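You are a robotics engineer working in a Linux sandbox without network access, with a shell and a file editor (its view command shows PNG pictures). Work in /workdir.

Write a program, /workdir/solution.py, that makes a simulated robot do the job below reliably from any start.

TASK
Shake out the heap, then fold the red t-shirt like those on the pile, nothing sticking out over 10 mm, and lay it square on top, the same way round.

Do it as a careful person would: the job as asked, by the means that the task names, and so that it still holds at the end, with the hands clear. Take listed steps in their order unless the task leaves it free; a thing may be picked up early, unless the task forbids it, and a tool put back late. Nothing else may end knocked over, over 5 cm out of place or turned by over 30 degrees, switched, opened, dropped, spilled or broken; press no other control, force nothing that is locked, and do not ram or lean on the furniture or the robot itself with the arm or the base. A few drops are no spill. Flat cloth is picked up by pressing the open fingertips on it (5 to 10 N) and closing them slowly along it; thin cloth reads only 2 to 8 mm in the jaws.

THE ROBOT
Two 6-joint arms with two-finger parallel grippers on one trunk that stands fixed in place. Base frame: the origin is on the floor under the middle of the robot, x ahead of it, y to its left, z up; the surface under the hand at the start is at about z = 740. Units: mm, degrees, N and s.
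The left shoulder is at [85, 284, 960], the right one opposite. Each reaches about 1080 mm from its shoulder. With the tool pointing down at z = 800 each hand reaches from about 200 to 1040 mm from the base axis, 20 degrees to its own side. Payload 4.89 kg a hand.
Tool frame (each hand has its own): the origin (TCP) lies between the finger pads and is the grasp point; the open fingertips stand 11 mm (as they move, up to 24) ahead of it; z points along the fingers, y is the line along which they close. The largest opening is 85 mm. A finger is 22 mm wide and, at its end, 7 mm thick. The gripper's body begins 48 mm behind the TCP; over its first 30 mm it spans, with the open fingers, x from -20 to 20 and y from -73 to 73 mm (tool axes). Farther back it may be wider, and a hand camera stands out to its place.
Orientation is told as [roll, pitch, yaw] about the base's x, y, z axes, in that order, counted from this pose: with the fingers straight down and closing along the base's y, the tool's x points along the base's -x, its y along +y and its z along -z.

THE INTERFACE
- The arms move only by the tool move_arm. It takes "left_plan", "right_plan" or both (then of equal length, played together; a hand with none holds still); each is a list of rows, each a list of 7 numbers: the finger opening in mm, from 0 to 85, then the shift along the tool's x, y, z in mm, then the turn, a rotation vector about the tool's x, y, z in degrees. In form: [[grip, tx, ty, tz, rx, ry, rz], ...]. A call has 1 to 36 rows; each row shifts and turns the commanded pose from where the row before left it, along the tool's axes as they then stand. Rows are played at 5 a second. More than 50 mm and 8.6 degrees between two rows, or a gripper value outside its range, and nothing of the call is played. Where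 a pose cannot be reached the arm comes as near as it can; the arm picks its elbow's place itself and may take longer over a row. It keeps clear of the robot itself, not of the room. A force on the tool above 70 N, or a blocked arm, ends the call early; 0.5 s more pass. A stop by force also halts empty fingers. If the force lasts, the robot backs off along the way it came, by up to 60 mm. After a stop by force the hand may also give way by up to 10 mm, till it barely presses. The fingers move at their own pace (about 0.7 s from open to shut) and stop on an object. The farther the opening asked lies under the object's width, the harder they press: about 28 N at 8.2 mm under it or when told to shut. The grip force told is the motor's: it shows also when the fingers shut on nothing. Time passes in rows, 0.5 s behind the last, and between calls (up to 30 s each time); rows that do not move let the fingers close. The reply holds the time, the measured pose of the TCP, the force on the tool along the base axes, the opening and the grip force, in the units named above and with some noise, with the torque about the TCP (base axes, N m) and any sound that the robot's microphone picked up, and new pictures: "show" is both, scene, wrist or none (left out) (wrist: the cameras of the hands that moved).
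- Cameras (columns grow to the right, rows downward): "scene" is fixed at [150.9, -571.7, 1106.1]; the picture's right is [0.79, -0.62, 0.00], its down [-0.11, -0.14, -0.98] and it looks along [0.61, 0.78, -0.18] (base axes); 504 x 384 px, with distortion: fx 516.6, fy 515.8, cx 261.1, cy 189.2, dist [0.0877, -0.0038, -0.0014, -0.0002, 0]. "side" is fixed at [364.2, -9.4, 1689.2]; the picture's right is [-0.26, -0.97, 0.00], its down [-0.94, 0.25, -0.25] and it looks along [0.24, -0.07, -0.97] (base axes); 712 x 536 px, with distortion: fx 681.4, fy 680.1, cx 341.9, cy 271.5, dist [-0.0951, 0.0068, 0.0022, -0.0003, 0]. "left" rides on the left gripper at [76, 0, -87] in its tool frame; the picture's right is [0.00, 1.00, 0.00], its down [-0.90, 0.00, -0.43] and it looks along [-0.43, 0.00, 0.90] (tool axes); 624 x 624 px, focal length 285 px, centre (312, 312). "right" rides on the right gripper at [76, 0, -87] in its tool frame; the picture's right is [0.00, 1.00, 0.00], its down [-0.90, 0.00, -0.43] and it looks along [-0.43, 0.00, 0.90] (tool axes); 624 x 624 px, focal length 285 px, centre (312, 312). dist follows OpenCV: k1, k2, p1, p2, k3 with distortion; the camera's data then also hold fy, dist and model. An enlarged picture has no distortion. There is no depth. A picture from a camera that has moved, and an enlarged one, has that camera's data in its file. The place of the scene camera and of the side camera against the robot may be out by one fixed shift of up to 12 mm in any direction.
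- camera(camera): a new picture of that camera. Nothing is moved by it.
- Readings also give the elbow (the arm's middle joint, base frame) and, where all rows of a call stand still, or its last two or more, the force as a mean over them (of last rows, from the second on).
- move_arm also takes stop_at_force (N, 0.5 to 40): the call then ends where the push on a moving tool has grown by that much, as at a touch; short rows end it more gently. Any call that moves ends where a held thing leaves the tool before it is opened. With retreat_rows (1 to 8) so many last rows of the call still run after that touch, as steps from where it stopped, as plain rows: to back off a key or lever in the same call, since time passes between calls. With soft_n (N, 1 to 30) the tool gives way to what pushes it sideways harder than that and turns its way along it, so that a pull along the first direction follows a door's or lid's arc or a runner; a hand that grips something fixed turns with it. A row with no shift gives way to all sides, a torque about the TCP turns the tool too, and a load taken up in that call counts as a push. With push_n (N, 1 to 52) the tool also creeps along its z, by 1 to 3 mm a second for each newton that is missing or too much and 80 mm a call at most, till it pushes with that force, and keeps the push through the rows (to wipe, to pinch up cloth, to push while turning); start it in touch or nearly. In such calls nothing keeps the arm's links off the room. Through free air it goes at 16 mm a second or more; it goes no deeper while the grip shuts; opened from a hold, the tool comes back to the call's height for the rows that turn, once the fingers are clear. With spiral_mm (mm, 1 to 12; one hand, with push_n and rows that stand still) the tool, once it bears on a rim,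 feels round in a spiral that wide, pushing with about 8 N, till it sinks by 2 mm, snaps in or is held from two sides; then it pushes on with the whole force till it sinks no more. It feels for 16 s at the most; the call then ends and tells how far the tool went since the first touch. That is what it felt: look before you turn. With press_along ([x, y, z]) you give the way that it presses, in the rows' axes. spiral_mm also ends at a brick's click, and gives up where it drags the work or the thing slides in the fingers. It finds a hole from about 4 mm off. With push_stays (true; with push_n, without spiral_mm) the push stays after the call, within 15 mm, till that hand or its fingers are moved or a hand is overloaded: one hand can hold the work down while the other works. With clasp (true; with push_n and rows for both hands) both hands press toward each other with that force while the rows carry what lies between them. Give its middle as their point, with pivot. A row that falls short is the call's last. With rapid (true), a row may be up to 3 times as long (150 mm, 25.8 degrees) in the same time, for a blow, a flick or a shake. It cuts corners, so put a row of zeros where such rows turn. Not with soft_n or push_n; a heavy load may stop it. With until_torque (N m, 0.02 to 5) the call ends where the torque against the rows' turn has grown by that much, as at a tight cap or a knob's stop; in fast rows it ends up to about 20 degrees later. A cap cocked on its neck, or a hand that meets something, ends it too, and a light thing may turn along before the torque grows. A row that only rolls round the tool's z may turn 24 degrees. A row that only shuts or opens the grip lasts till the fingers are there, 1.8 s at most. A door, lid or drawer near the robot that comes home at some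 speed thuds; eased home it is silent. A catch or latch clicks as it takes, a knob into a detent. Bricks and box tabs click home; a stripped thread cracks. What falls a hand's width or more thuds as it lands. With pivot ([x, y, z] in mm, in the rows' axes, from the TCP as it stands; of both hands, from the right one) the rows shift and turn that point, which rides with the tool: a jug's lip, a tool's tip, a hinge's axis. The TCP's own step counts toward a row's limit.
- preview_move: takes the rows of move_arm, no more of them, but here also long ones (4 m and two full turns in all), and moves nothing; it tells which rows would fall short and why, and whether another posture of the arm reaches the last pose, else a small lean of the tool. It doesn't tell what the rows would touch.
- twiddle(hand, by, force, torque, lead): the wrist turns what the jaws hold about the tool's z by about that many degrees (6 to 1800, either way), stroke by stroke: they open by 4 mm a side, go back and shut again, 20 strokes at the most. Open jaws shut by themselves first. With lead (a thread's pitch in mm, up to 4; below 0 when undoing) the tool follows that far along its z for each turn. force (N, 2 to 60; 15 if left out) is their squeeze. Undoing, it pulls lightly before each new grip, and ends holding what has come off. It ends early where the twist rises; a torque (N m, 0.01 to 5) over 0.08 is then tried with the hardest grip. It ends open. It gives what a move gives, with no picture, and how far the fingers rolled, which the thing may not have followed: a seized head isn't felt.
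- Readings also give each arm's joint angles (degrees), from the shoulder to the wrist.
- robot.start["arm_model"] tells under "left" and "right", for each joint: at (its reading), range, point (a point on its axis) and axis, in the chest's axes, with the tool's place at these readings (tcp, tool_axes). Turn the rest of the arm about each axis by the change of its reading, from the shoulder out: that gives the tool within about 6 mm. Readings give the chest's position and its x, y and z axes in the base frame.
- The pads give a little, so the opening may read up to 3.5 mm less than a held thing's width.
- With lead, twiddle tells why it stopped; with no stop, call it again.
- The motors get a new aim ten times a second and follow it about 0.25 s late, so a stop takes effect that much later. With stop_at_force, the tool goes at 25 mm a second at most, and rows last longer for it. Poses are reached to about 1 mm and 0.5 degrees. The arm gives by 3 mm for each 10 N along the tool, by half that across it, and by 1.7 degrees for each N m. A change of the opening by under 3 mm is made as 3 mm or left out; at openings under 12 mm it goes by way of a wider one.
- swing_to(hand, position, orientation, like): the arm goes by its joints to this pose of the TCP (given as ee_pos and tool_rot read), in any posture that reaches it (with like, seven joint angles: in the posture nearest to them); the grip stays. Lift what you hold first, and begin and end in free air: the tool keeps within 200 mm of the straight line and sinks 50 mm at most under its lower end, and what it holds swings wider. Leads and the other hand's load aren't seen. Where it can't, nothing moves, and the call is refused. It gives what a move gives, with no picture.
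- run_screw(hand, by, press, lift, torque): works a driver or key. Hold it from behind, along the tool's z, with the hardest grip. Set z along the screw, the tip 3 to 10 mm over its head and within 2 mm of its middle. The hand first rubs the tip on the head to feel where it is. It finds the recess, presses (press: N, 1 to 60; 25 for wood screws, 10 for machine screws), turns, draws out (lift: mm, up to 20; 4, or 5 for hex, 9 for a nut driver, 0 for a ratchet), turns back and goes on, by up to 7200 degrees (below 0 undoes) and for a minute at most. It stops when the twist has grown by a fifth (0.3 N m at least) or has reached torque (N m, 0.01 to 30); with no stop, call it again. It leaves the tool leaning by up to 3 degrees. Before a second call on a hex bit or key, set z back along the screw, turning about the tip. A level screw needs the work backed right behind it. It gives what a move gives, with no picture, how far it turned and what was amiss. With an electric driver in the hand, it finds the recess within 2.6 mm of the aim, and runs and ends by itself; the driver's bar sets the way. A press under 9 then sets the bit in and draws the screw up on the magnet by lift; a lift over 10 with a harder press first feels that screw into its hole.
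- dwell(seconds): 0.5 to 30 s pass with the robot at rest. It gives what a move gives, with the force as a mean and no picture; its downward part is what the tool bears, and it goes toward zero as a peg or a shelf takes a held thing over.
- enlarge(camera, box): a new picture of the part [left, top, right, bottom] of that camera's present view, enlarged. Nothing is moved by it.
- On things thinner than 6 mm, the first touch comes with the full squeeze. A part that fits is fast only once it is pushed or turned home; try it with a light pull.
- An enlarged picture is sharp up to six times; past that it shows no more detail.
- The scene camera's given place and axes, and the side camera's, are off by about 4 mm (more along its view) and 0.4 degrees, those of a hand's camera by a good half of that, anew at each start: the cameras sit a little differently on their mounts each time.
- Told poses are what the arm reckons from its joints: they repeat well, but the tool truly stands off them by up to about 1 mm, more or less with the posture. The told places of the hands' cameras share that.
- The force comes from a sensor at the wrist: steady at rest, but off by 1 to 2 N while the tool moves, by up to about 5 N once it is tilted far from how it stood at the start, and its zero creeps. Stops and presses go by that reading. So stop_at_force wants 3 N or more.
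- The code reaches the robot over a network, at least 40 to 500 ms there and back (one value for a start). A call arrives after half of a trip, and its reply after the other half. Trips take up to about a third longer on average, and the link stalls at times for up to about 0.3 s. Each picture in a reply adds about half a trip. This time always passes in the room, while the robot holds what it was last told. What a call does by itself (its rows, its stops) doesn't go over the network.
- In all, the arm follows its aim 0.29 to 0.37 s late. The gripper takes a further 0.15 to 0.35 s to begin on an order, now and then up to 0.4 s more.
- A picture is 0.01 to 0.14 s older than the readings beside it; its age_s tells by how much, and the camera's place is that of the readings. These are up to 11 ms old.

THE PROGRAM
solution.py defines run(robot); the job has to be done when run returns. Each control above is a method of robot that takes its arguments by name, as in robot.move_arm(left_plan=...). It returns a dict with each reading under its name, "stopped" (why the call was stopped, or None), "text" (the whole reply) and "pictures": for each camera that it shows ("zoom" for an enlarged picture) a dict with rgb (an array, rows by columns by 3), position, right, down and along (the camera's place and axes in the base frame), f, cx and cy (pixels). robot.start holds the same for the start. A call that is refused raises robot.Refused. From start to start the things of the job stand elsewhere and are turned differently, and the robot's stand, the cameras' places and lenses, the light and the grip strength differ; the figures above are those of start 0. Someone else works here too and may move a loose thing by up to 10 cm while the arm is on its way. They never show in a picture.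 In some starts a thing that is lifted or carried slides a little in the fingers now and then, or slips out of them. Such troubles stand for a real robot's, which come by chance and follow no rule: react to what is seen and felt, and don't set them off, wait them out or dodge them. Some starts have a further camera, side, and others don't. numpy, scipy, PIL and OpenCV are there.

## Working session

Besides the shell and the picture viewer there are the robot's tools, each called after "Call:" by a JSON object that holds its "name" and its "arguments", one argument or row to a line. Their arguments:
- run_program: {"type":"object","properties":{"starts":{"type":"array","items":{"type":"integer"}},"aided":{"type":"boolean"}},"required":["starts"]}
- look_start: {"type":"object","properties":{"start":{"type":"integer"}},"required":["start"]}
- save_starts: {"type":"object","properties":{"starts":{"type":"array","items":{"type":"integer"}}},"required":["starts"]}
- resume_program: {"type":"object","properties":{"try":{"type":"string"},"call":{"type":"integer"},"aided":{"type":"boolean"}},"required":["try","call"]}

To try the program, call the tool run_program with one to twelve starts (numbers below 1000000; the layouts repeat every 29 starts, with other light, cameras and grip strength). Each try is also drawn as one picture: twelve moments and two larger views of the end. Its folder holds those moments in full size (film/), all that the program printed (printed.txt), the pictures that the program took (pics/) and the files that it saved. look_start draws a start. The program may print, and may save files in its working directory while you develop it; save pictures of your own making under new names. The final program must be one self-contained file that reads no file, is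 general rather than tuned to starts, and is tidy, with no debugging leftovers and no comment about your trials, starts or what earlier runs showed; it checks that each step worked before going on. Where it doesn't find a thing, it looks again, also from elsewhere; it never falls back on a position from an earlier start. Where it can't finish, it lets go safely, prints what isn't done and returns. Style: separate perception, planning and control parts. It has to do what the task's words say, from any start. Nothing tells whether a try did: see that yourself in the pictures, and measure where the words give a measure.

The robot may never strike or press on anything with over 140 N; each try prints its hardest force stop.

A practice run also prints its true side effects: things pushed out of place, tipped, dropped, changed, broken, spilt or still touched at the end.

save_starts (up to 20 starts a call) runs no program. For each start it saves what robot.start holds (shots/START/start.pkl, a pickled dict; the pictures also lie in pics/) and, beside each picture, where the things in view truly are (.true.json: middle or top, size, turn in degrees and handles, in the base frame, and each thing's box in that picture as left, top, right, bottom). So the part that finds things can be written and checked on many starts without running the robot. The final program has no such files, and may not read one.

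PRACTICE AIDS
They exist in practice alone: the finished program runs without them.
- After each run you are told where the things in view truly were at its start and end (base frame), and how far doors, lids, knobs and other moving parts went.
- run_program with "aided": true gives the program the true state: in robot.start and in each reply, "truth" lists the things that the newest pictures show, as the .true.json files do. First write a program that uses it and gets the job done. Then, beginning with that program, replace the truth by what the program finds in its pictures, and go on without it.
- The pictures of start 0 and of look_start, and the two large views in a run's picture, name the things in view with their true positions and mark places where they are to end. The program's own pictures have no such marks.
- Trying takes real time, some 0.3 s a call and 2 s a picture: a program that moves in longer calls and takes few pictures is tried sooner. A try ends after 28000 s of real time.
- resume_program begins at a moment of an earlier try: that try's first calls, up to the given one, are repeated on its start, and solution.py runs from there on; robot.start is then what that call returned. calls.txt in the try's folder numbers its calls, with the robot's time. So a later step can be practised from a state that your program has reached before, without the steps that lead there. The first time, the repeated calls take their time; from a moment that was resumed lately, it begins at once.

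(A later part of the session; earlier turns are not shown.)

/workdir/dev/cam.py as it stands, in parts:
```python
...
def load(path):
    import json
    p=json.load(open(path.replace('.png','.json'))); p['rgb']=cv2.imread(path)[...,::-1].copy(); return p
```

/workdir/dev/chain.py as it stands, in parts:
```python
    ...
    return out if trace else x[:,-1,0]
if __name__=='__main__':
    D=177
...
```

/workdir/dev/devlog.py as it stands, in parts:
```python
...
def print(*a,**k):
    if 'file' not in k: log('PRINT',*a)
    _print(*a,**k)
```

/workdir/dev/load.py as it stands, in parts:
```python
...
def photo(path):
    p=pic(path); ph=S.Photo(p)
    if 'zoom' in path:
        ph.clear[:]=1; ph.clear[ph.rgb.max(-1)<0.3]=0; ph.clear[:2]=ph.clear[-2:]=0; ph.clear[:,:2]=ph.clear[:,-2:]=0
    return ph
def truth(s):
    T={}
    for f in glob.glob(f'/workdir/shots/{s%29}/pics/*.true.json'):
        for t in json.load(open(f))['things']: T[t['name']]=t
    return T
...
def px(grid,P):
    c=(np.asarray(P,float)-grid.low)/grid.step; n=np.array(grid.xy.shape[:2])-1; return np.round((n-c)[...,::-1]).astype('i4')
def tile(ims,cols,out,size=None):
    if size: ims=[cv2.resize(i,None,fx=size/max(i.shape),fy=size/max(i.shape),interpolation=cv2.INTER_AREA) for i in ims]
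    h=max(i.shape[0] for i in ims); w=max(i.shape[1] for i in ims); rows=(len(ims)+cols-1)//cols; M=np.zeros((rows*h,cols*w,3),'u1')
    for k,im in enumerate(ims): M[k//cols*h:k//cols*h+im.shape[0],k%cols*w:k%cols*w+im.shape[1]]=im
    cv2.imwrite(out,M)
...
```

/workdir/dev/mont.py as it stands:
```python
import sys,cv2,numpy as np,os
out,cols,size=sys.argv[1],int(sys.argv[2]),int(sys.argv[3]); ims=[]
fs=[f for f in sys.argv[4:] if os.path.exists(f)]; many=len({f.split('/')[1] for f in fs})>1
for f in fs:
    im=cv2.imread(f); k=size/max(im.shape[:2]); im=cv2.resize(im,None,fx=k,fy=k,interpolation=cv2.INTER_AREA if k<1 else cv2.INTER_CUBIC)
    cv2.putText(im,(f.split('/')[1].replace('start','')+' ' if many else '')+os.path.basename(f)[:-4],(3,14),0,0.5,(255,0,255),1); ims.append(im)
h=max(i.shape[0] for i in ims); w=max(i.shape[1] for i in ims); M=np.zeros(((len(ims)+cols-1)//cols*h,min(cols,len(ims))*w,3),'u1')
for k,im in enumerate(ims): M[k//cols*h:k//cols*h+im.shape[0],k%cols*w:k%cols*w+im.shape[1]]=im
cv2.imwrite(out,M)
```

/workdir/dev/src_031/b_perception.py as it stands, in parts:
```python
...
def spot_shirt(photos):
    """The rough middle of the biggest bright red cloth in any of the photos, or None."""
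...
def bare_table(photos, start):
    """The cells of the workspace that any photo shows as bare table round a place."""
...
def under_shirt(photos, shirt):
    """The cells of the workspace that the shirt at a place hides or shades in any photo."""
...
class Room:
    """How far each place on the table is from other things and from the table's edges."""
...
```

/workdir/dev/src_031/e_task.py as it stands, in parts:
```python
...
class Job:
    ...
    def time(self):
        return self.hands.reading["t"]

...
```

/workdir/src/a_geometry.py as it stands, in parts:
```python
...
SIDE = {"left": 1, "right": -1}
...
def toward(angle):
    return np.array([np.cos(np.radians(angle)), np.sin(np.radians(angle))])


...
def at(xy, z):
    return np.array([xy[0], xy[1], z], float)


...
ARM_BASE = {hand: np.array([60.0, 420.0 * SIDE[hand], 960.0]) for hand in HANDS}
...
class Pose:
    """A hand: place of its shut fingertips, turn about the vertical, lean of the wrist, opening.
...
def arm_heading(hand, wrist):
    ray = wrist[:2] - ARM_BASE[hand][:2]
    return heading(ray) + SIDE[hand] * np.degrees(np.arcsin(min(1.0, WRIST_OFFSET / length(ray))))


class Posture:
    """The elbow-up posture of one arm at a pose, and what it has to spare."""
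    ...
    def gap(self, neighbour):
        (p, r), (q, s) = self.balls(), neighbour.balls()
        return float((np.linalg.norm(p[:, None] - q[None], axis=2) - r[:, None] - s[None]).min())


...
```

View /workdir/dev/b.png

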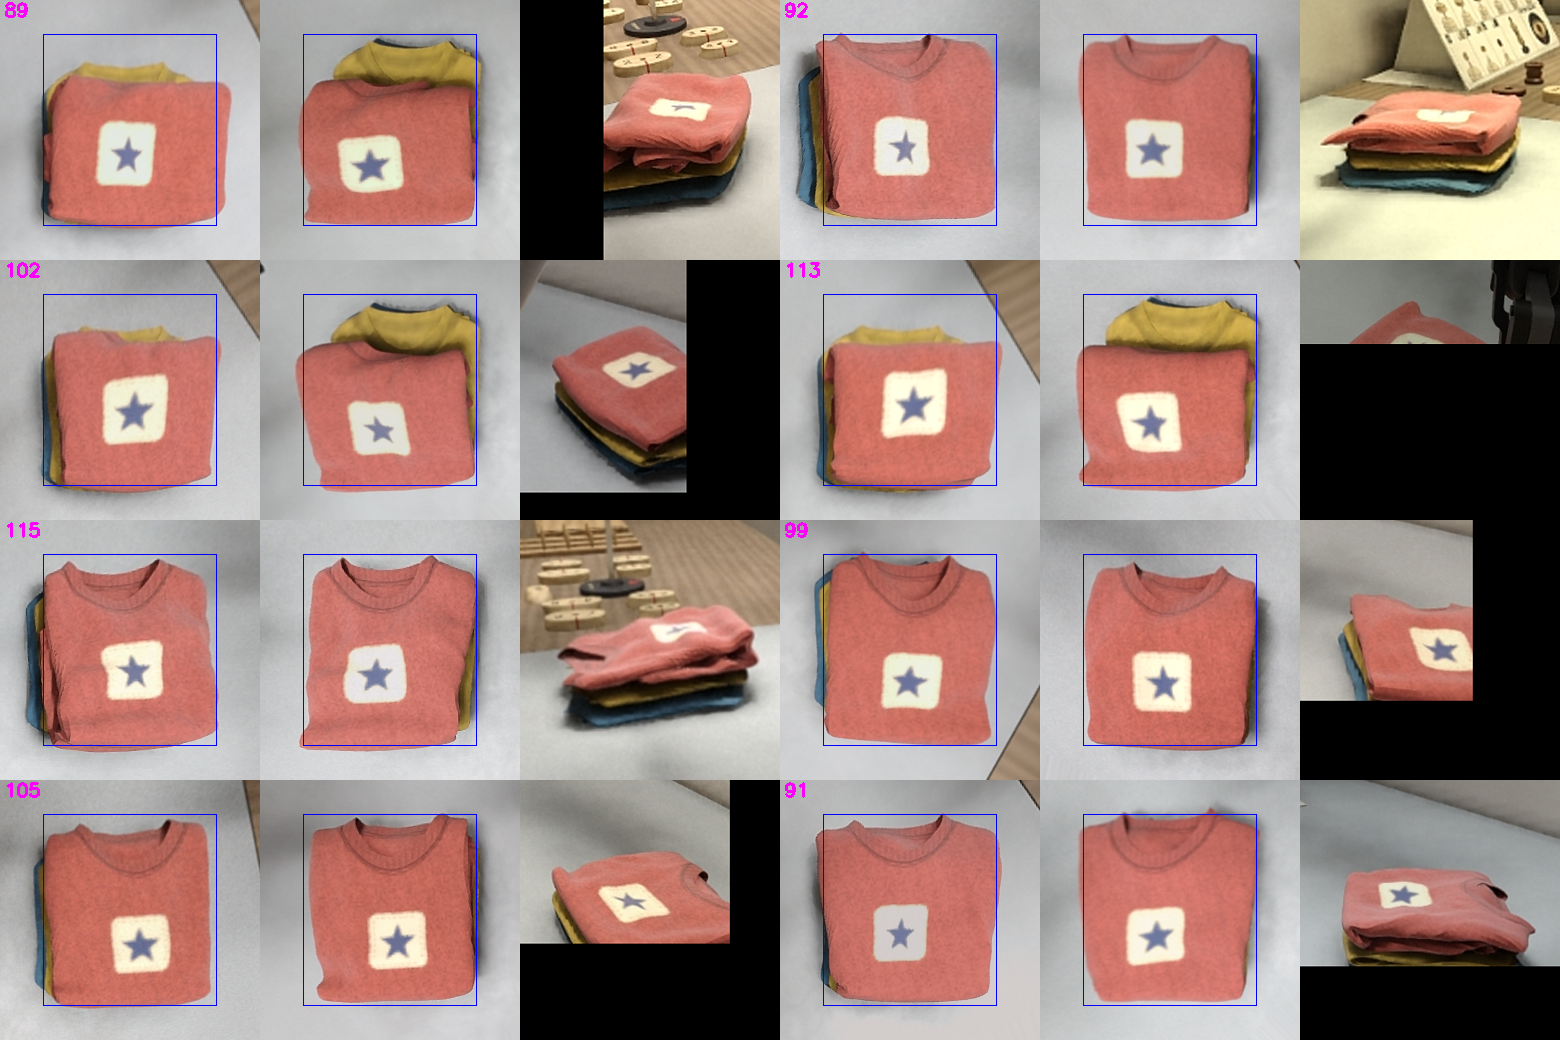

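```bash
cd /workdir && grep -v TRUE runs/032_start91/log.txt | grep -v "push_n\|move 1 \|move 3 " | cut -c1-190 | sed -n 8,62p; grep "SPREAD\|LOOK\|MISS" runs/032_start90/log.txt | head -40 | cut -c1-150
```

```text
SPREAD single (['left'], Frame(origin=array([800.,  96.]), angle=0))
  move 11 t 21.6 real 14 l [619, 101, 825] 29 [0, 0] e1 w30.4 [0.2, 0.2, 0.2] r [482, -400, 1120] 0 [0, 0] e2 w85.1 [0.3, 0.0, 0.0]
  move 14 t 29.5 real 33 l [588, 94, 1218] 90 [0, -1] e3 w2.4 [-0.2, 0.2, -0.6]
  move 8 rapid t 32.0 real 21 l [588, 94, 1218] 90 [0, 0] e1 w2.4 [0.0, -0.1, -0.1]
  move 27 t 38.2 real 46 l [801, 95, 757] 90 [22, 1] e2 w2.4 [0.6, 1.4, -1.0]
  move 5 t 40.5 real 13 l [813, 95, 833] 90 [20, 1] e1 w26.4 [0.2, -0.1, -0.2]
  move 14 t 44.1 real 4 l [630, 232, 1109] 0 [0, 2] e1 w85.1 [0.2, -0.5, 0.3] r [630, -41, 1109] 0 [0, -2] e1 w85.1 [0.9, -0.1, 0.3]
LOOK 2 area 40001.0 print None
SPREAD single (['left'], Frame(origin=array([800.,  96.]), angle=0))
  move 13 t 49.6 real 7 l [434, 79, 824] -81 [0, 0] e1 w36.5 [0.4, 0.0, 0.8] r [480, -400, 1120] 0 [0, 0] e1 w85.1 [-0.6, 0.0, 0.0]
  move 13 t 57.5 real 26 l [589, 95, 1216] -90 [0, 0] e4 w3.2 [-0.4, 0.0, -0.1]
  move 8 rapid t 59.9 real 17 l [589, 95, 1216] -90 [0, 0] e1 w3.2 [0.1, -0.2, -0.6]
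  move 27 t 66.2 real 46 l [799, 97, 755] -90 [23, 0] e1 w3.2 [0.1, 0.5, 0.0]
  move 4 t 68.4 real 12 l [811, 97, 834] -90 [20, 1] e1 w25.9 [0.6, -0.8, -0.7]
  move 14 t 72.0 real 5 l [629, 231, 1109] 0 [0, 2] e1 w85.1 [0.6, -0.1, 0.4] r [631, -40, 1109] 0 [0, -2] e1 w85.1 [0.4, -0.1, 0.5]
  move 4 t 74.2 real 4 l [622, 256, 1179] 0 [0, 0] e0 w85.1 [-0.2, -0.7, 0.1] r [622, -24, 1179] 0 [0, -1] e1 w85.1 [-0.2, -0.3, 0.5]
LOOK 3 area 42553.0 print None
SPREAD ends (['left', 'right'], Frame(origin=array([560., 128.]), angle=150))
  move 13 t 79.3 real 9 l [796, 107, 834] -78 [0, 0] e11 w36.5 [-0.2, -0.5, -0.1] r [391, 167, 825] 48 [0, 0] e2 w29.6 [0.4, 0.7, 0.8]
  move 16 t 88.0 real 40 l [735, 171, 949] -30 [0, 0] e3 w3.5 [0.5, -0.5, 0.2] r [612, -44, 1242] 150 [0, 0] e5 w2.4 [-0.8, 0.0, 0.0]
  move 8 rapid t 91.2 real 24 l [735, 171, 949] -30 [0, 0] e1 w3.5 [-0.7, 0.6, 0.5] r [612, -43, 1242] 150 [0, 0] e1 w2.4 [0.2, -0.1, -0.6]
  move 24 t 97.8 real 51 l [656, 295, 757] -30 [-21, 12] e1 w3.5 [0.0, -0.8, 1.5] r [464, -38, 756] 150 [-21, 12] e1 w2.4 [-0.1, 2.2, 0.7]
  move 4 t 99.9 real 16 l [645, 302, 833] -30 [-22, 12] e1 w25.6 [0.4, -0.7, 0.4] r [453, -32, 833] 150 [-21, 12] e0 w26.4 [0.2, 1.7, -0.2]
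  move 40 t 109.7 real 12 l [715, 198, 1109] 0 [0, 2] e0 w85.1 [0.4, -0.1, 0.1] r [715, -73, 1109] 0 [0, -2] e0 w85.1 [-0.2, -0.3, 0.0]
  move 5 t 112.1 real 4 l [628, 255, 1180] 0 [0, 0] e1 w85.1 [0.5, -0.7, 0.8] r [628, -23, 1179] 0 [0, 0] e1 w85.1 [-0.5, -0.5, 0.2]
LOOK 4 area 65077.0 print None
SPREAD sleeves None
SPREAD sleeves (['left', 'right'], Frame(origin=array([368.,  64.]), angle=180))
  move 10 t 117.8 real 9 l [671, 307, 825] -2 [0, 0] e2 w36.5 [0.0, -0.1, 0.5] r [626, -55, 825] -20 [0, 0] e1 w36.5 [0.0, -0.2, 0.2]
  move 12 t 125.9 real 31 l [498, 174, 959] 0 [0, 0] e5 w2.9 [0.4, 0.2, 1.3] r [498, -46, 1222] 0 [0, 0] e3 w2.9 [0.2, 0.3, 0.1]
  move 8 rapid t 128.4 real 21 l [498, 174, 959] 0 [0, 0] e0 w2.9 [-0.1, -0.6, 0.9] r [498, -46, 1222] 0 [0, 0] e1 w2.9 [0.4, -0.3, 0.5]
  move 24 t 134.0 real 44 l [367, 234, 756] 0 [-20, -2] e1 w2.9 [0.4, -0.3, 0.9] r [368, -108, 757] 0 [-25, 0] e2 w2.9 [0.5, 2.0, 1.4]
  move 5 t 136.2 real 22 l [357, 233, 834] 0 [-20, -2] e1 w25.9 [-0.3, -0.2, 0.7] r [354, -108, 833] 0 [-25, 0] e1 w25.6 [0.2, 2.2, 0.3]
  move 10 t 139.0 real 8 l [540, 199, 1109] 0 [0, 2] e0 w84.8 [-1.0, 0.7, 0.0] r [541, -72, 1109] 0 [0, -2] e1 w85.1 [-0.8, -0.1, 0.2]
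LOOK 5 area 72773.0 print None
SPREAD hem (['left', 'right'], Frame(origin=array([672.,  32.]), angle=0))
  move 13 t 144.3 real 9 l [582, 190, 825] -86 [0, 0] e1 w32.0 [-0.6, 0.1, 1.1] r [599, -61, 825] -86 [0, 0] e2 w32.0 [0.1, -0.3, 0.6]
  move 11 t 151.9 real 30 l [489, 160, 1159] -90 [0, 0] e3 w1.6 [-0.1, -0.8, -0.3] r [489, -97, 1157] -90 [0, 0] e5 w2.4 [0.2, 0.6, 0.5]
  move 8 rapid t 154.3 real 16 l [489, 160, 1158] -90 [0, 0] e1 w1.6 [0.3, -0.3, 0.2] r [489, -96, 1156] -90 [0, 0] e1 w2.4 [-0.1, 0.3, -0.1]
  move 20 t 160.0 real 40 l [672, 160, 757] -90 [25, 0] e1 w1.6 [-0.1, -0.1, -0.9] r [671, -94, 757] -90 [25, 0] e3 w2.4 [-0.9, -2.3, -0.6]
  move 4 t 162.9 real 12 l [685, 160, 833] -90 [25, 0] e0 w25.6 [0.6, -0.2, -0.6] r [684, -94, 834] -90 [25, 0] e1 w26.4 [-0.5, -2.1, -0.9]
  move 14 t 166.5 real 5 l [531, 168, 1109] 0 [0, 2] e0 w85.1 [-0.1, 0.3, 0.8] r [532, -104, 1109] 0 [0, -2] e1 w84.8 [-0.3, 0.3, 1.0]
LOOK 6 area 110830.0 print [451.08649789  46.0973478 ]
SPREAD hem None
SPREAD turn None
SPREAD turn (['left', 'right'], Frame(origin=array([800., 256.]), angle=60))
  move 14 t 174.9 real 13 l [699, 161, 825] -93 [0, 0] e1 w32.0 [-0.6, 0.0, 0.8] r [687, -89, 825] 87 [0, 0] e1 w32.3 [-0.7, 0.3, 0.6]
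  move 14 t 183.2 real 29 l [597, 162, 1159] -30 [0, 0] e2 w2.9 [-0.2, 0.3, -0.2] r [819, 34, 1158] 150 [-18, -10] e3 w2.9 [-0.1, 2.1, 1.3]
  move 8 rapid t 186.0 real 23 l [598, 162, 1159] -30 [0, 0] e0 w2.9 [0.7, 0.4, 0.1] r [820, 34, 1158] 150 [-18, -10] e0 w2.9 [0.7, 1.8, 1.0]
  move 24 t 191.6 real 39 l [688, 320, 756] -30 [12, 22] e1 w2.9 [0.0, 0.8, 0.2] r [910, 193, 756] 150 [-30, -18] e1 w2.4 [0.5, 3.0, 2.3]
  move 5 t 194.0 real 13 l [694, 331, 833] -30 [12, 22] e0 w25.9 [-0.1, -0.5, -0.6] r [896, 183, 830] 150 [-30, -18] e1 w26.4 [0.5, 3.4, 1.7]
  move 40 t 203.7 real 14 l [751, 233, 1109] 0 [0, 2] e0 w85.1 [-0.3, 0.0, -0.2] r [751, -38, 1109] 0 [0, -2] e0 w85.1 [0.0, 0.8, 1.1]
LOOK 7 area 110709.0 print [687.06750299  58.27747909]
SPREAD hem (['right', 'left'], Frame(origin=array([672.,  32.]), angle=0))
  move 15 t 209.7 real 9 l [916, 203, 825] -29 [0, 0] e1 w31.7 [0.0, 0.4, 0.4] r [698, 326, 825] -29 [-10, -11] e2 w31.7 [0.5, 0.8, 1.8]
LOOK 1 area 27982.0 print None
SPREAD single (['right'], Frame(origin=array([ 896., -352.]), angle=-45))
LOOK 2 area 45513.0 print None
SPREAD ends None
SPREAD single (['right'], Frame(origin=array([ 896., -352.]), angle=-45))
LOOK 3 area 41214.0 print [ 780.48408258 -203.82133899]
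SPREAD ends None
SPREAD single (['right'], Frame(origin=array([ 896., -352.]), angle=-45))
LOOK 4 area 52840.0 print None
SPREAD ends None
SPREAD single (['right'], Frame(origin=array([ 896., -352.]), angle=-45))
LOOK 5 area 64887.0 print None
SPREAD ends None
SPREAD single (['right'], Frame(origin=array([ 896., -352.]), angle=-45))
LOOK 6 area 57327.0 print None
SPREAD ends None
SPREAD single (['right'], Frame(origin=array([ 896., -352.]), angle=-45))
LOOK 7 area 59503.0 print None
SPREAD ends None
SPREAD single (['right'], Frame(origin=array([ 896., -352.]), angle=-45))
LOOK 8 area 55219.0 print None
SPREAD ends None
SPREAD single (['right'], Frame(origin=array([ 896., -352.]), angle=-45))
LOOK 9 area 44996.0 print None
SPREAD ends None
SPREAD single (['right'], Frame(origin=array([ 896., -352.]), angle=-45))
LOOK 10 area 60929.0 print None
SPREAD ends None
SPREAD single (['right'], Frame(origin=array([ 896., -352.]), angle=-45))
LOOK 11 area 51595.0 print None
SPREAD ends None
SPREAD single (['right'], Frame(origin=array([ 896., -352.]), angle=-45))
LOOK 12 area 51680.0 print None
SPREAD ends None
SPREAD single (['right'], Frame(origin=array([ 896., -352.]), angle=-45))
LOOK 13 area 50333.0 print None
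SPREAD ends None
SPREAD single (['right'], Frame(origin=array([ 896., -352.]), angle=-45))
LOOK 14 area 39800.0 print None
SPREAD ends None
```

View /workdir/runs/032_start91/film.png

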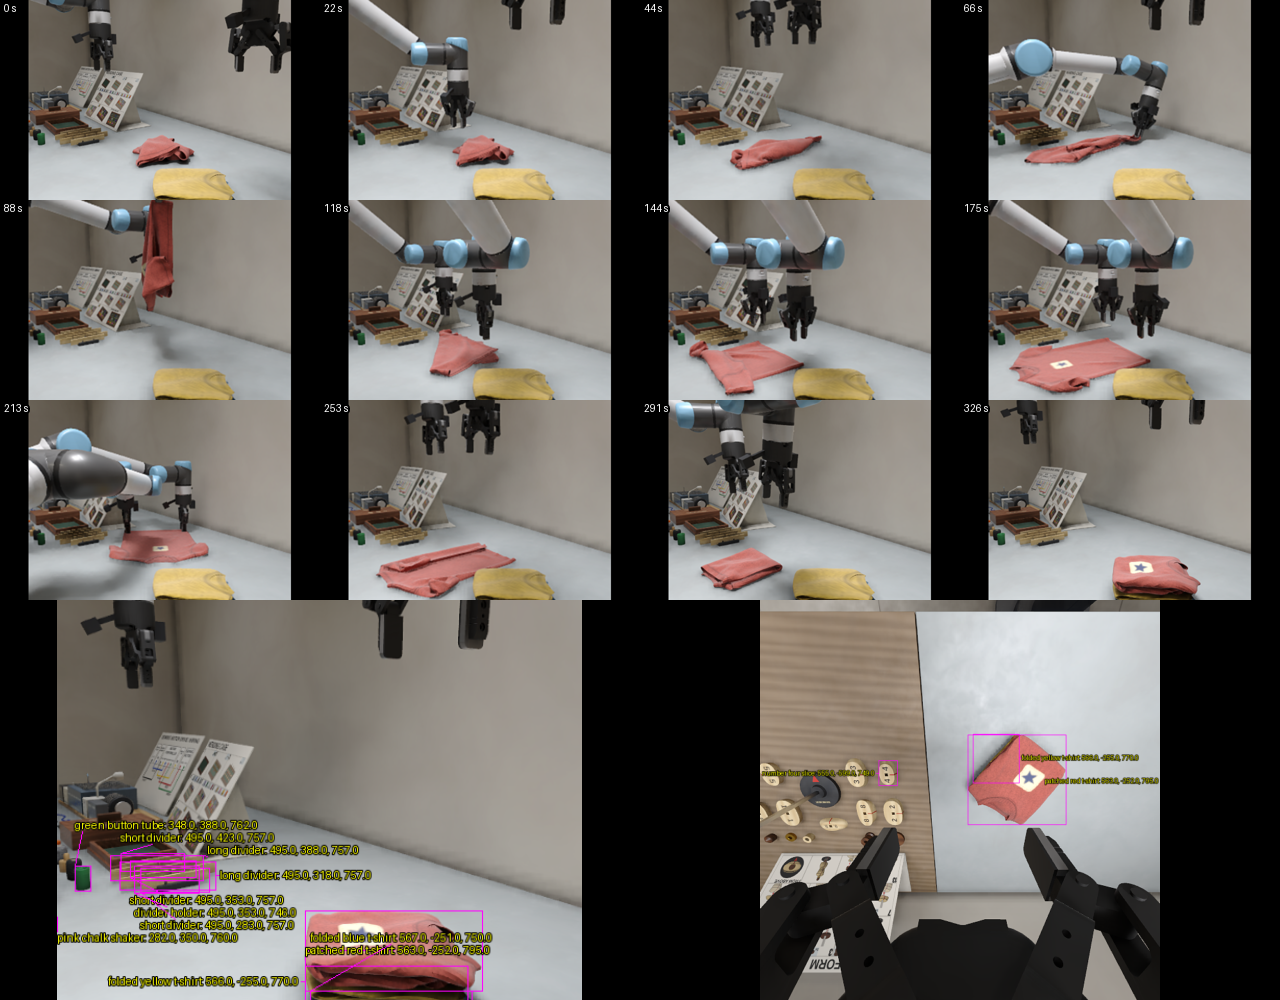

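```bash
cd /workdir && python3 - <<'EOF'
import sys; sys.path.insert(0,'dev')
from load import *
for s in (4,3,0):
    T=truth(s)
    print(s,[ (n,t.get('centre') or t.get('middle'),t.get('size')) for n,t in T.items() if 'leaf' in n or 'holder' in n or (t.get('size') and t['size'][2]>60)])
import json
print(json.load(open(glob.glob('shots/4/pics/*scene.true.json')[0]))['things'][0])
for s in range(29):
    T=truth(s); print(s,T.get('divider holder',{}).get('centre'),T.get('leaflet',{}).get('centre'),end='; ')
EOF
python3 dev/mont.py dev/a.png 3 520 runs/032_start91/pics/00[123]_left.png runs/032_start90/pics/00[123]_left.png
```

```text
4 [('divider holder', [495.0, 353.0, 746.0], [164.0, 80.0, 12.0])]
3 [('divider holder', [745.0, 153.0, 746.0], [164.0, 80.0, 12.0])]
0 [('divider holder', [545.0, 453.0, 746.0], [164.0, 80.0, 12.0])]
{'name': 'patched red t-shirt', 'centre': [653.0, 1.0, 763.0], 'corners': [[535.0, -37.0, 754.0], [671.0, -111.0, 763.0], [749.0, -42.0, 743.0], [653.0, 122.0, 745.0]], 'top_z': 800.0, 'own_corners': [[562.0, 13.0, 742.0], [608.0, -66.0, 755.0], [675.0, -100.0, 751.0], [654.0, 109.0, 741.0]], 'lies_open': 0.24, 'neck': [742.0, -67.0, 755.0], 'box': [216, 259, 339, 328]}
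0 [545.0, 453.0, 746.0] None; 1 [595.0, 503.0, 746.0] [848.0, 725.0, 873.0]; 2 [545.0, 353.0, 746.0] [798.0, 575.0, 873.0]; 3 [745.0, 153.0, 746.0] None; 4 [495.0, 353.0, 746.0] None; 5 [595.0, 203.0, 746.0] None; 6 [645.0, 353.0, 746.0] None; 7 [545.0, 353.0, 746.0] [799.0, 575.0, 873.0]; 8 [495.0, 403.0, 746.0] None; 9 [545.0, 553.0, 746.0] None; 10 [495.0, 303.0, 746.0] None; 11 [545.0, 353.0, 746.0] None; 12 [495.0, 303.0, 746.0] None; 13 [595.0, 403.0, 746.0] None; 14 [495.0, 303.0, 746.0] None; 15 [545.0, 353.0, 746.0] [798.0, 575.0, 873.0]; 16 [695.0, 303.0, 746.0] None; 17 [595.0, 503.0, 746.0] [849.0, 725.0, 873.0]; 18 [495.0, 403.0, 746.0] None; 19 [495.0, 403.0, 746.0] [749.0, 625.0, 873.0]; 20 [545.0, 353.0, 746.0] [799.0, 575.0, 873.0]; 21 [545.0, 453.0, 746.0] [799.0, 675.0, 873.0]; 22 [495.0, 503.0, 746.0] [748.0, 725.0, 873.0]; 23 [545.0, 403.0, 746.0] None; 24 [495.0, 303.0, 746.0] None; 25 [645.0, 353.0, 746.0] None; 26 [645.0, 353.0, 746.0] None; 27 [595.0, 353.0, 746.0] [848.0, 575.0, 873.0]; 28 [645.0, 253.0, 746.0] None; 
```

View /workdir/dev/a.png

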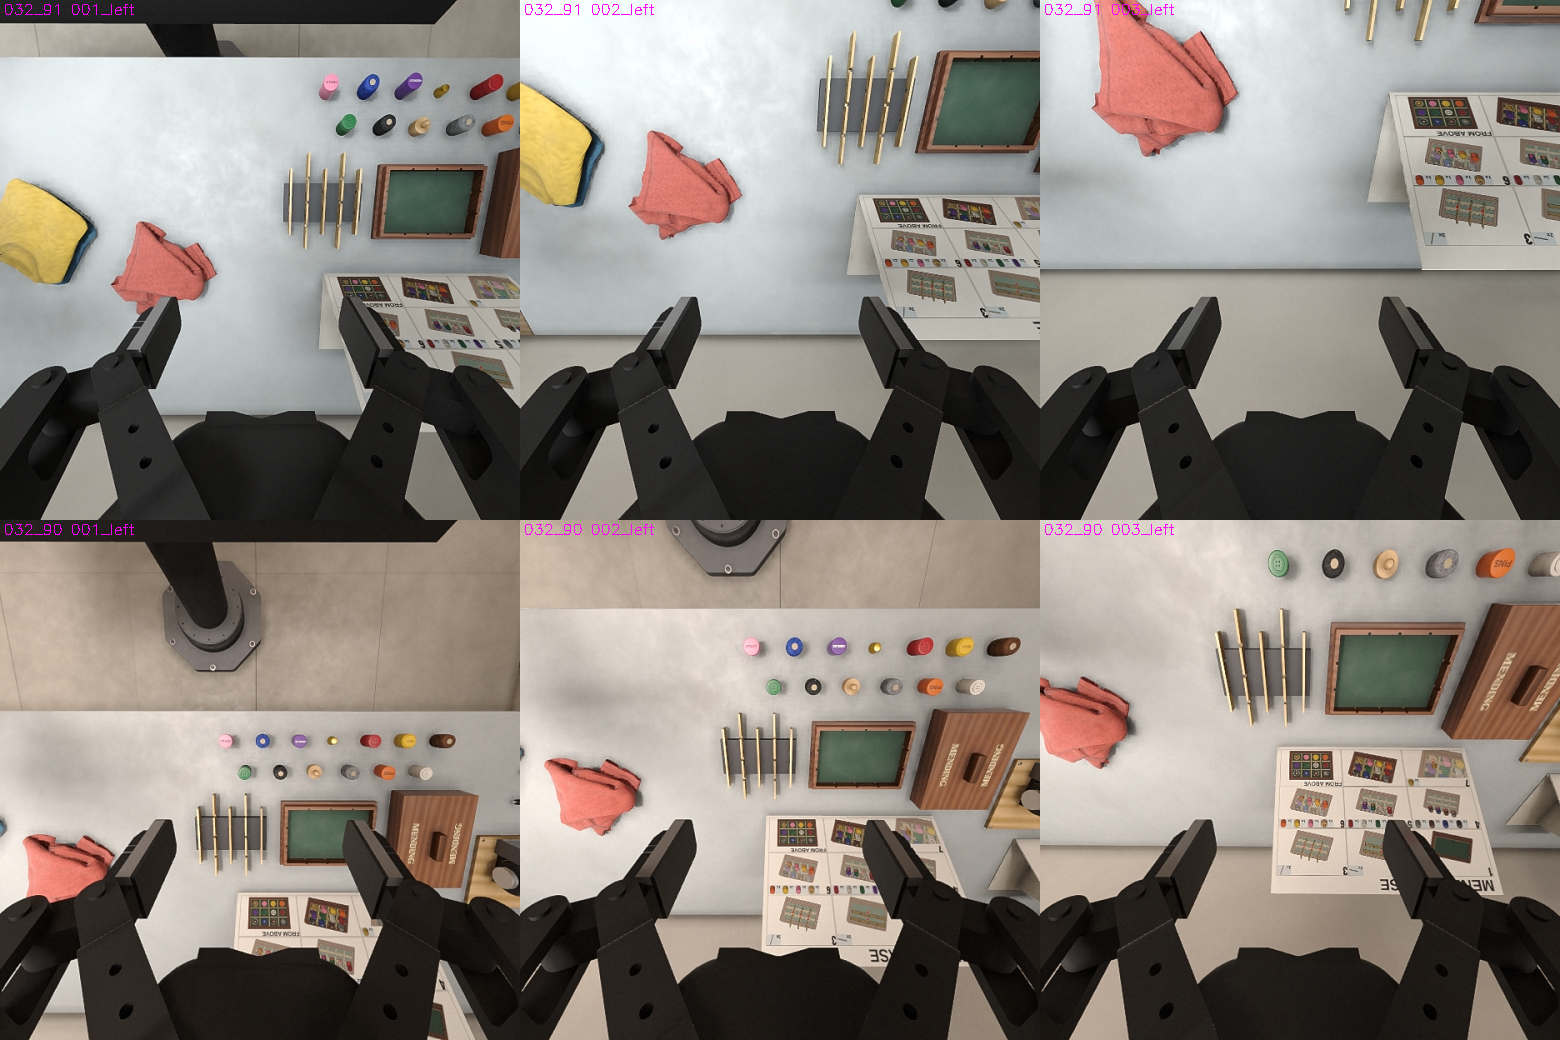

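```bash
cd /workdir && cat > dev/t28.py <<'EOF'
import sys,time,itertools; sys.path.insert(0,'dev')
from load import *
def tall_points(photos):
    sift=cv2.SIFT_create(contrastThreshold=0.02); F=[]
    for ph in photos:
        k,d=sift.detectAndCompute(np.clip(ph.rgb.mean(-1)*200,0,255).astype('u1'),ph.clear)
        px_=np.array([p.pt for p in k]); r=np.c_[(px_-ph.centre)/ph.focal,np.ones(len(k))]@ph.axes
        F.append((ph.place,r/np.linalg.norm(r,axis=1,keepdims=True),d))
    out=[]
    for (a,ra,da),(b,rb,db) in itertools.combinations(F,2):
        m=cv2.BFMatcher(crossCheck=True).match(da,db)
        m=[x for x in m if x.distance<230]
        if not m: continue
        u,v=ra[[x.queryIdx for x in m]],rb[[x.trainIdx for x in m]]; n=np.cross(u,v); nn=(n*n).sum(1)
        s=(np.cross(b-a,v)*n).sum(1)/nn; gap=np.abs(n@(b-a))/np.sqrt(nn)
        P=a+s[:,None]*u; out.append(P[(gap<3)&(s>100)&(nn>0.1**2)])
    return np.vstack(out)
if __name__=='__main__':
  ims=[]
  for run in sys.argv[1:]:
    ph=[photo(f'runs/{run}/pics/{n:03d}_{h}.png') for n in (1,2,3) for h in S.HANDS]
    t=time.time(); P=tall_points(ph); print(run,len(P),time.time()-t)
    sh=S.spot_shirt(ph); room=S.Room(S.bare_table(ph,sh)|S.under_shirt(ph,sh))
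    im=cv2.resize(np.where(room.free[::-1,::-1,None],230,120).astype('u1').repeat(3,2),None,fx=1.5,fy=1.5)
    for p in P[P[:,2]>800]:
        c=cv2.applyColorMap(np.uint8([[np.clip((p[2]-800)*1.2,0,255)]]),cv2.COLORMAP_JET)[0,0]
        cv2.circle(im,tuple(int(x*1.5) for x in px(S.WORKSPACE,p[:2])),2,[int(x) for x in c],-1)
    T=P[(P[:,2]>900)&(P[:,1]>0)]; print(np.percentile(T,[2,50,98],axis=0).round().tolist() if len(T) else None)
    ims.append(im)
  tile(ims,3,'dev/a.png')
EOF
python3 dev/t28.py 032_start91 032_start90 032_start99 032_start87 032_start113 032_start92
python3 - <<'EOF'
import sys; sys.path.insert(0,'dev')
from load import *
def ua(h,pose):
    P=S.Posture(h,pose); wrist=P.links[4][0]; b=S.arm_heading(h,wrist); left=S.at(S.toward(b+90),0); el=P.links[-1][1]; o=-138*S.SIDE[h]*left
    P.links+=[(el,el+o,58),(el+o,S.ARM_BASE[h]+o,55)]; return P
for a,ya,b,yb in (((815,99,809),-85,(420,206,805),14),((815,98,869),-85,(420,206,831),14),((793,101,843),-88,(409,200,840),5),((796,107,834),-78,(391,167,825),48),((816,97,743),-84,(422,207,742),14)):
    A,B=S.Pose(np.array(a,float),ya),S.Pose(np.array(b,float),yb)
    print(round(S.Posture('left',A).gap(S.Posture('right',B))),round(ua('left',A).gap(ua('right',B))))
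EOF
```

```text
032_start91 166 0.740309476852417
None
032_start90 176 1.087266206741333
[[318.0, 10.0, 919.0], [649.0, 221.0, 943.0], [833.0, 257.0, 1161.0]]
032_start99 194 1.039642572402954
[[527.0, 230.0, 920.0], [632.0, 279.0, 985.0], [738.0, 329.0, 1050.0]]
032_start87 160 1.080456018447876
[[615.0, 0.0, 903.0], [729.0, 2.0, 941.0], [843.0, 4.0, 979.0]]
032_start113 136 0.9707512855529785
[[625.0, 323.0, 936.0], [626.0, 347.0, 976.0], [627.0, 371.0, 1015.0]]
032_start92 161 0.7123122215270996
[[648.0, 17.0, 923.0], [654.0, 20.0, 981.0], [669.0, 265.0, 1151.0]]
69 34
68 33
69 36
110 42
86 59
```

View /workdir/dev/a.png

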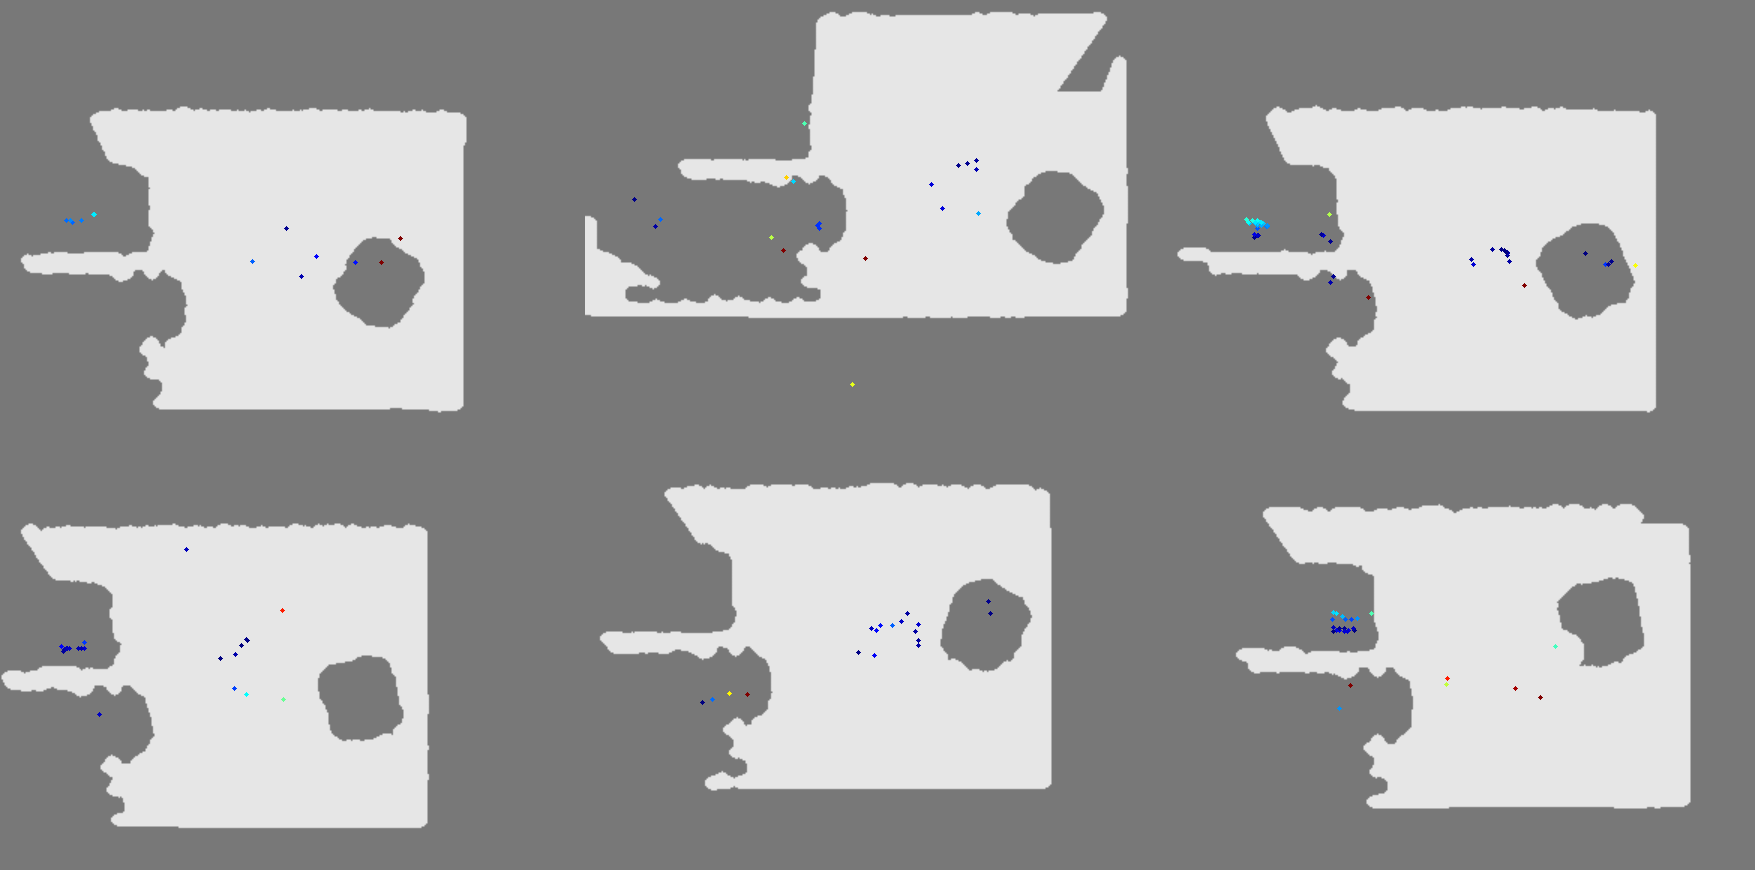

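```bash
cd /workdir && for s in 102 113 115 92 89; do echo $s; grep "move" runs/032_start$s/log.txt | tail -7 | head -5 | cut -c1-175; done; grep -n "" runs/032_start113/calls.txt | tail -14
```

```text
102
  move 1 t 176.6 real 20 l [545, 59, 748] -76 [8, 2] e4 w6.3 [-1.5, -0.8, 11.8] r [576, -63, 747] 104 [8, 2] e4 w7.9 [-1.4, 0.5, 12.8]
  move 21 t 181.7 real 56 l [598, -82, 988] -123 [-21, 23] e5 w5.6 [-1.3, -2.1, -0.3] r [528, -189, 987] 57 [-29, 10] e5 w5.9 [-0.2, 0.7, 1.3]
  move 4 rapid t 183.8 real 55 l [822, -230, 845] -123 [-21, 23] e1 w5.3 [-0.6, -1.8, 0.3] r [752, -336, 845] 56 [-29, 10] e0 w5.9 [0.3, 0.3, 1.2]
  move 5 t 185.7 real 50 l [754, -185, 803] -124 [-21, 23] e0 w5.3 [-0.8, -1.6, 0.2] r [685, -291, 803] 57 [-29, 10] e1 w5.9 [0.6, 0.2, 1.4]
  move 4 t 187.9 real 27 l [744, -174, 878] -124 [-21, 23] e1 w34.3 [-0.8, -1.5, 0.1] r [670, -286, 879] 57 [-29, 10] e0 w34.0 [-0.4, -0.3, 1.4]
113
  move 1 t 181.3 real 25 l [605, 73, 746] -87 [8, 1] e3 w6.0 [-2.4, -0.4, 12.0] r [613, -59, 746] 93 [8, 0] e4 w6.0 [-2.0, -0.3, 15.5]
  move 20 t 186.1 real 59 l [612, -108, 988] -121 [-22, 21] e8 w6.0 [0.2, 0.4, -0.1] r [544, -222, 989] 59 [-30, 9] e7 w4.3 [1.2, 1.4, -0.4]
  move 4 rapid t 188.0 real 26 l [843, -248, 849] -121 [-22, 22] e1 w6.0 [0.2, 0.3, 0.2] r [774, -360, 848] 59 [-30, 9] e1 w4.3 [0.9, 1.1, -0.1]
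  move 5 t 189.8 real 33 l [772, -204, 804] -122 [-22, 22] e1 w6.0 [0.4, 0.1, 1.0] r [703, -318, 802] 58 [-29, 9] e0 w4.3 [1.3, 1.3, 1.1]
  move 5 t 192.2 real 16 l [761, -192, 879] -122 [-22, 22] e1 w34.1 [0.6, 0.6, 0.0] r [687, -313, 878] 59 [-29, 9] e1 w34.3 [1.0, 0.8, -0.1]
115
  move 1 t 189.7 real 24 l [607, 3, 745] -75 [8, 3] e3 w7.6 [-1.6, 0.6, 12.4] r [641, -121, 746] 105 [8, 2] e3 w5.6 [0.5, -0.2, 9.0]
  move 21 t 194.9 real 60 l [491, -300, 990] -91 [-30, 7] e10 w6.0 [-2.0, -0.7, -0.6] r [492, -428, 997] 90 [-30, -7] e2 w4.4 [-0.4, 1.3, 1.7]
  move 4 rapid t 197.0 real 24 l [762, -300, 851] -90 [-30, 8] e1 w6.0 [-1.5, -1.0, 0.7] r [761, -428, 851] 90 [-30, -8] e1 w4.4 [0.3, 0.7, 1.5]
  move 5 t 199.1 real 23 l [678, -299, 806] -90 [-30, 8] e1 w6.0 [-2.1, -2.1, 0.2] r [677, -428, 806] 89 [-30, -7] e1 w4.4 [0.3, 0.9, 2.6]
  move 5 t 201.7 real 19 l [663, -296, 882] -90 [-30, 8] e1 w34.0 [-1.6, -1.4, -0.5] r [663, -432, 882] 89 [-30, -7] e0 w34.4 [-0.6, 0.8, 0.9]
92
  move 1 t 189.3 real 32 l [554, -69, 747] -79 [8, 2] e4 w5.2 [-1.7, 0.2, 12.9] r [578, -194, 747] 101 [8, 1] e4 w6.0 [-2.2, -0.7, 16.4]
  move 23 t 194.9 real 130 l [545, -383, 987] -78 [-41, -2] e8 w4.0 [-0.4, -3.1, 1.9] r [572, -509, 989] 102 [-38, -16] e6 w4.8 [-0.2, 1.1, 0.6]
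  move 4 rapid t 197.6 real 42 l [807, -328, 849] -78 [-41, 16] e3 w3.6 [-0.2, -2.5, 2.8] r [835, -451, 846] 102 [-37, -16] e2 w4.8 [-0.3, 1.5, 0.4]
  move 5 t 200.5 real 40 l [729, -343, 804] -78 [-32, 7] e2 w3.6 [-0.7, -1.7, 2.3] r [755, -469, 805] 102 [-28, -14] e0 w4.8 [-0.5, 1.4, 0.2]
  move 5 t 203.3 real 15 l [713, -339, 880] -78 [-32, 7] e1 w33.6 [-1.5, -1.4, 2.1] r [740, -477, 881] 102 [-28, -14] e1 w33.6 [-1.0, 1.2, 0.3]
89
  move 1 t 502.6 real 21 l [532, 47, 746] -71 [8, 3] e3 w8.4 [-0.9, -0.2, 13.2] r [578, -82, 746] 109 [8, 2] e3 w7.5 [-0.7, -0.7, 13.4]
  move 18 t 507.1 real 67 l [586, -84, 983] -117 [-24, 20] e6 w6.3 [0.4, 0.2, 0.0] r [524, -209, 984] 64 [-30, 7] e6 w6.0 [-0.1, 0.2, 0.0]
  move 4 rapid t 509.2 real 36 l [828, -205, 843] -117 [-24, 20] e2 w6.3 [-0.1, 0.2, 0.1] r [764, -330, 842] 63 [-30, 7] e1 w6.0 [0.1, 0.3, 0.4]
  move 5 t 511.2 real 26 l [756, -168, 802] -117 [-23, 20] e1 w6.3 [0.2, 0.1, 1.1] r [693, -293, 803] 63 [-30, 7] e0 w6.0 [-0.4, 0.3, 0.5]
  move 5 t 513.8 real 31 l [744, -157, 878] -117 [-23, 20] e1 w34.5 [0.6, 0.9, 0.3] r [678, -289, 878] 63 [-30, 7] e1 w33.9 [-1.4, -0.9, -0.6]
54:54 165.2 s camera
55:55 168.7 s move_arm
56:56 173.7 s move_arm
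57:57 175.2 s move_arm
58:58 176.8 s move_arm
59:59 179.6 s move_arm
60:60 181.3 s move_arm
61:61 186.1 s move_arm
62:62 188.0 s move_arm
63:63 189.8 s move_arm
64:64 192.2 s move_arm
65:65 196.6 s move_arm
66:66 197.6 s camera
67:67 201.6 s move_arm
```

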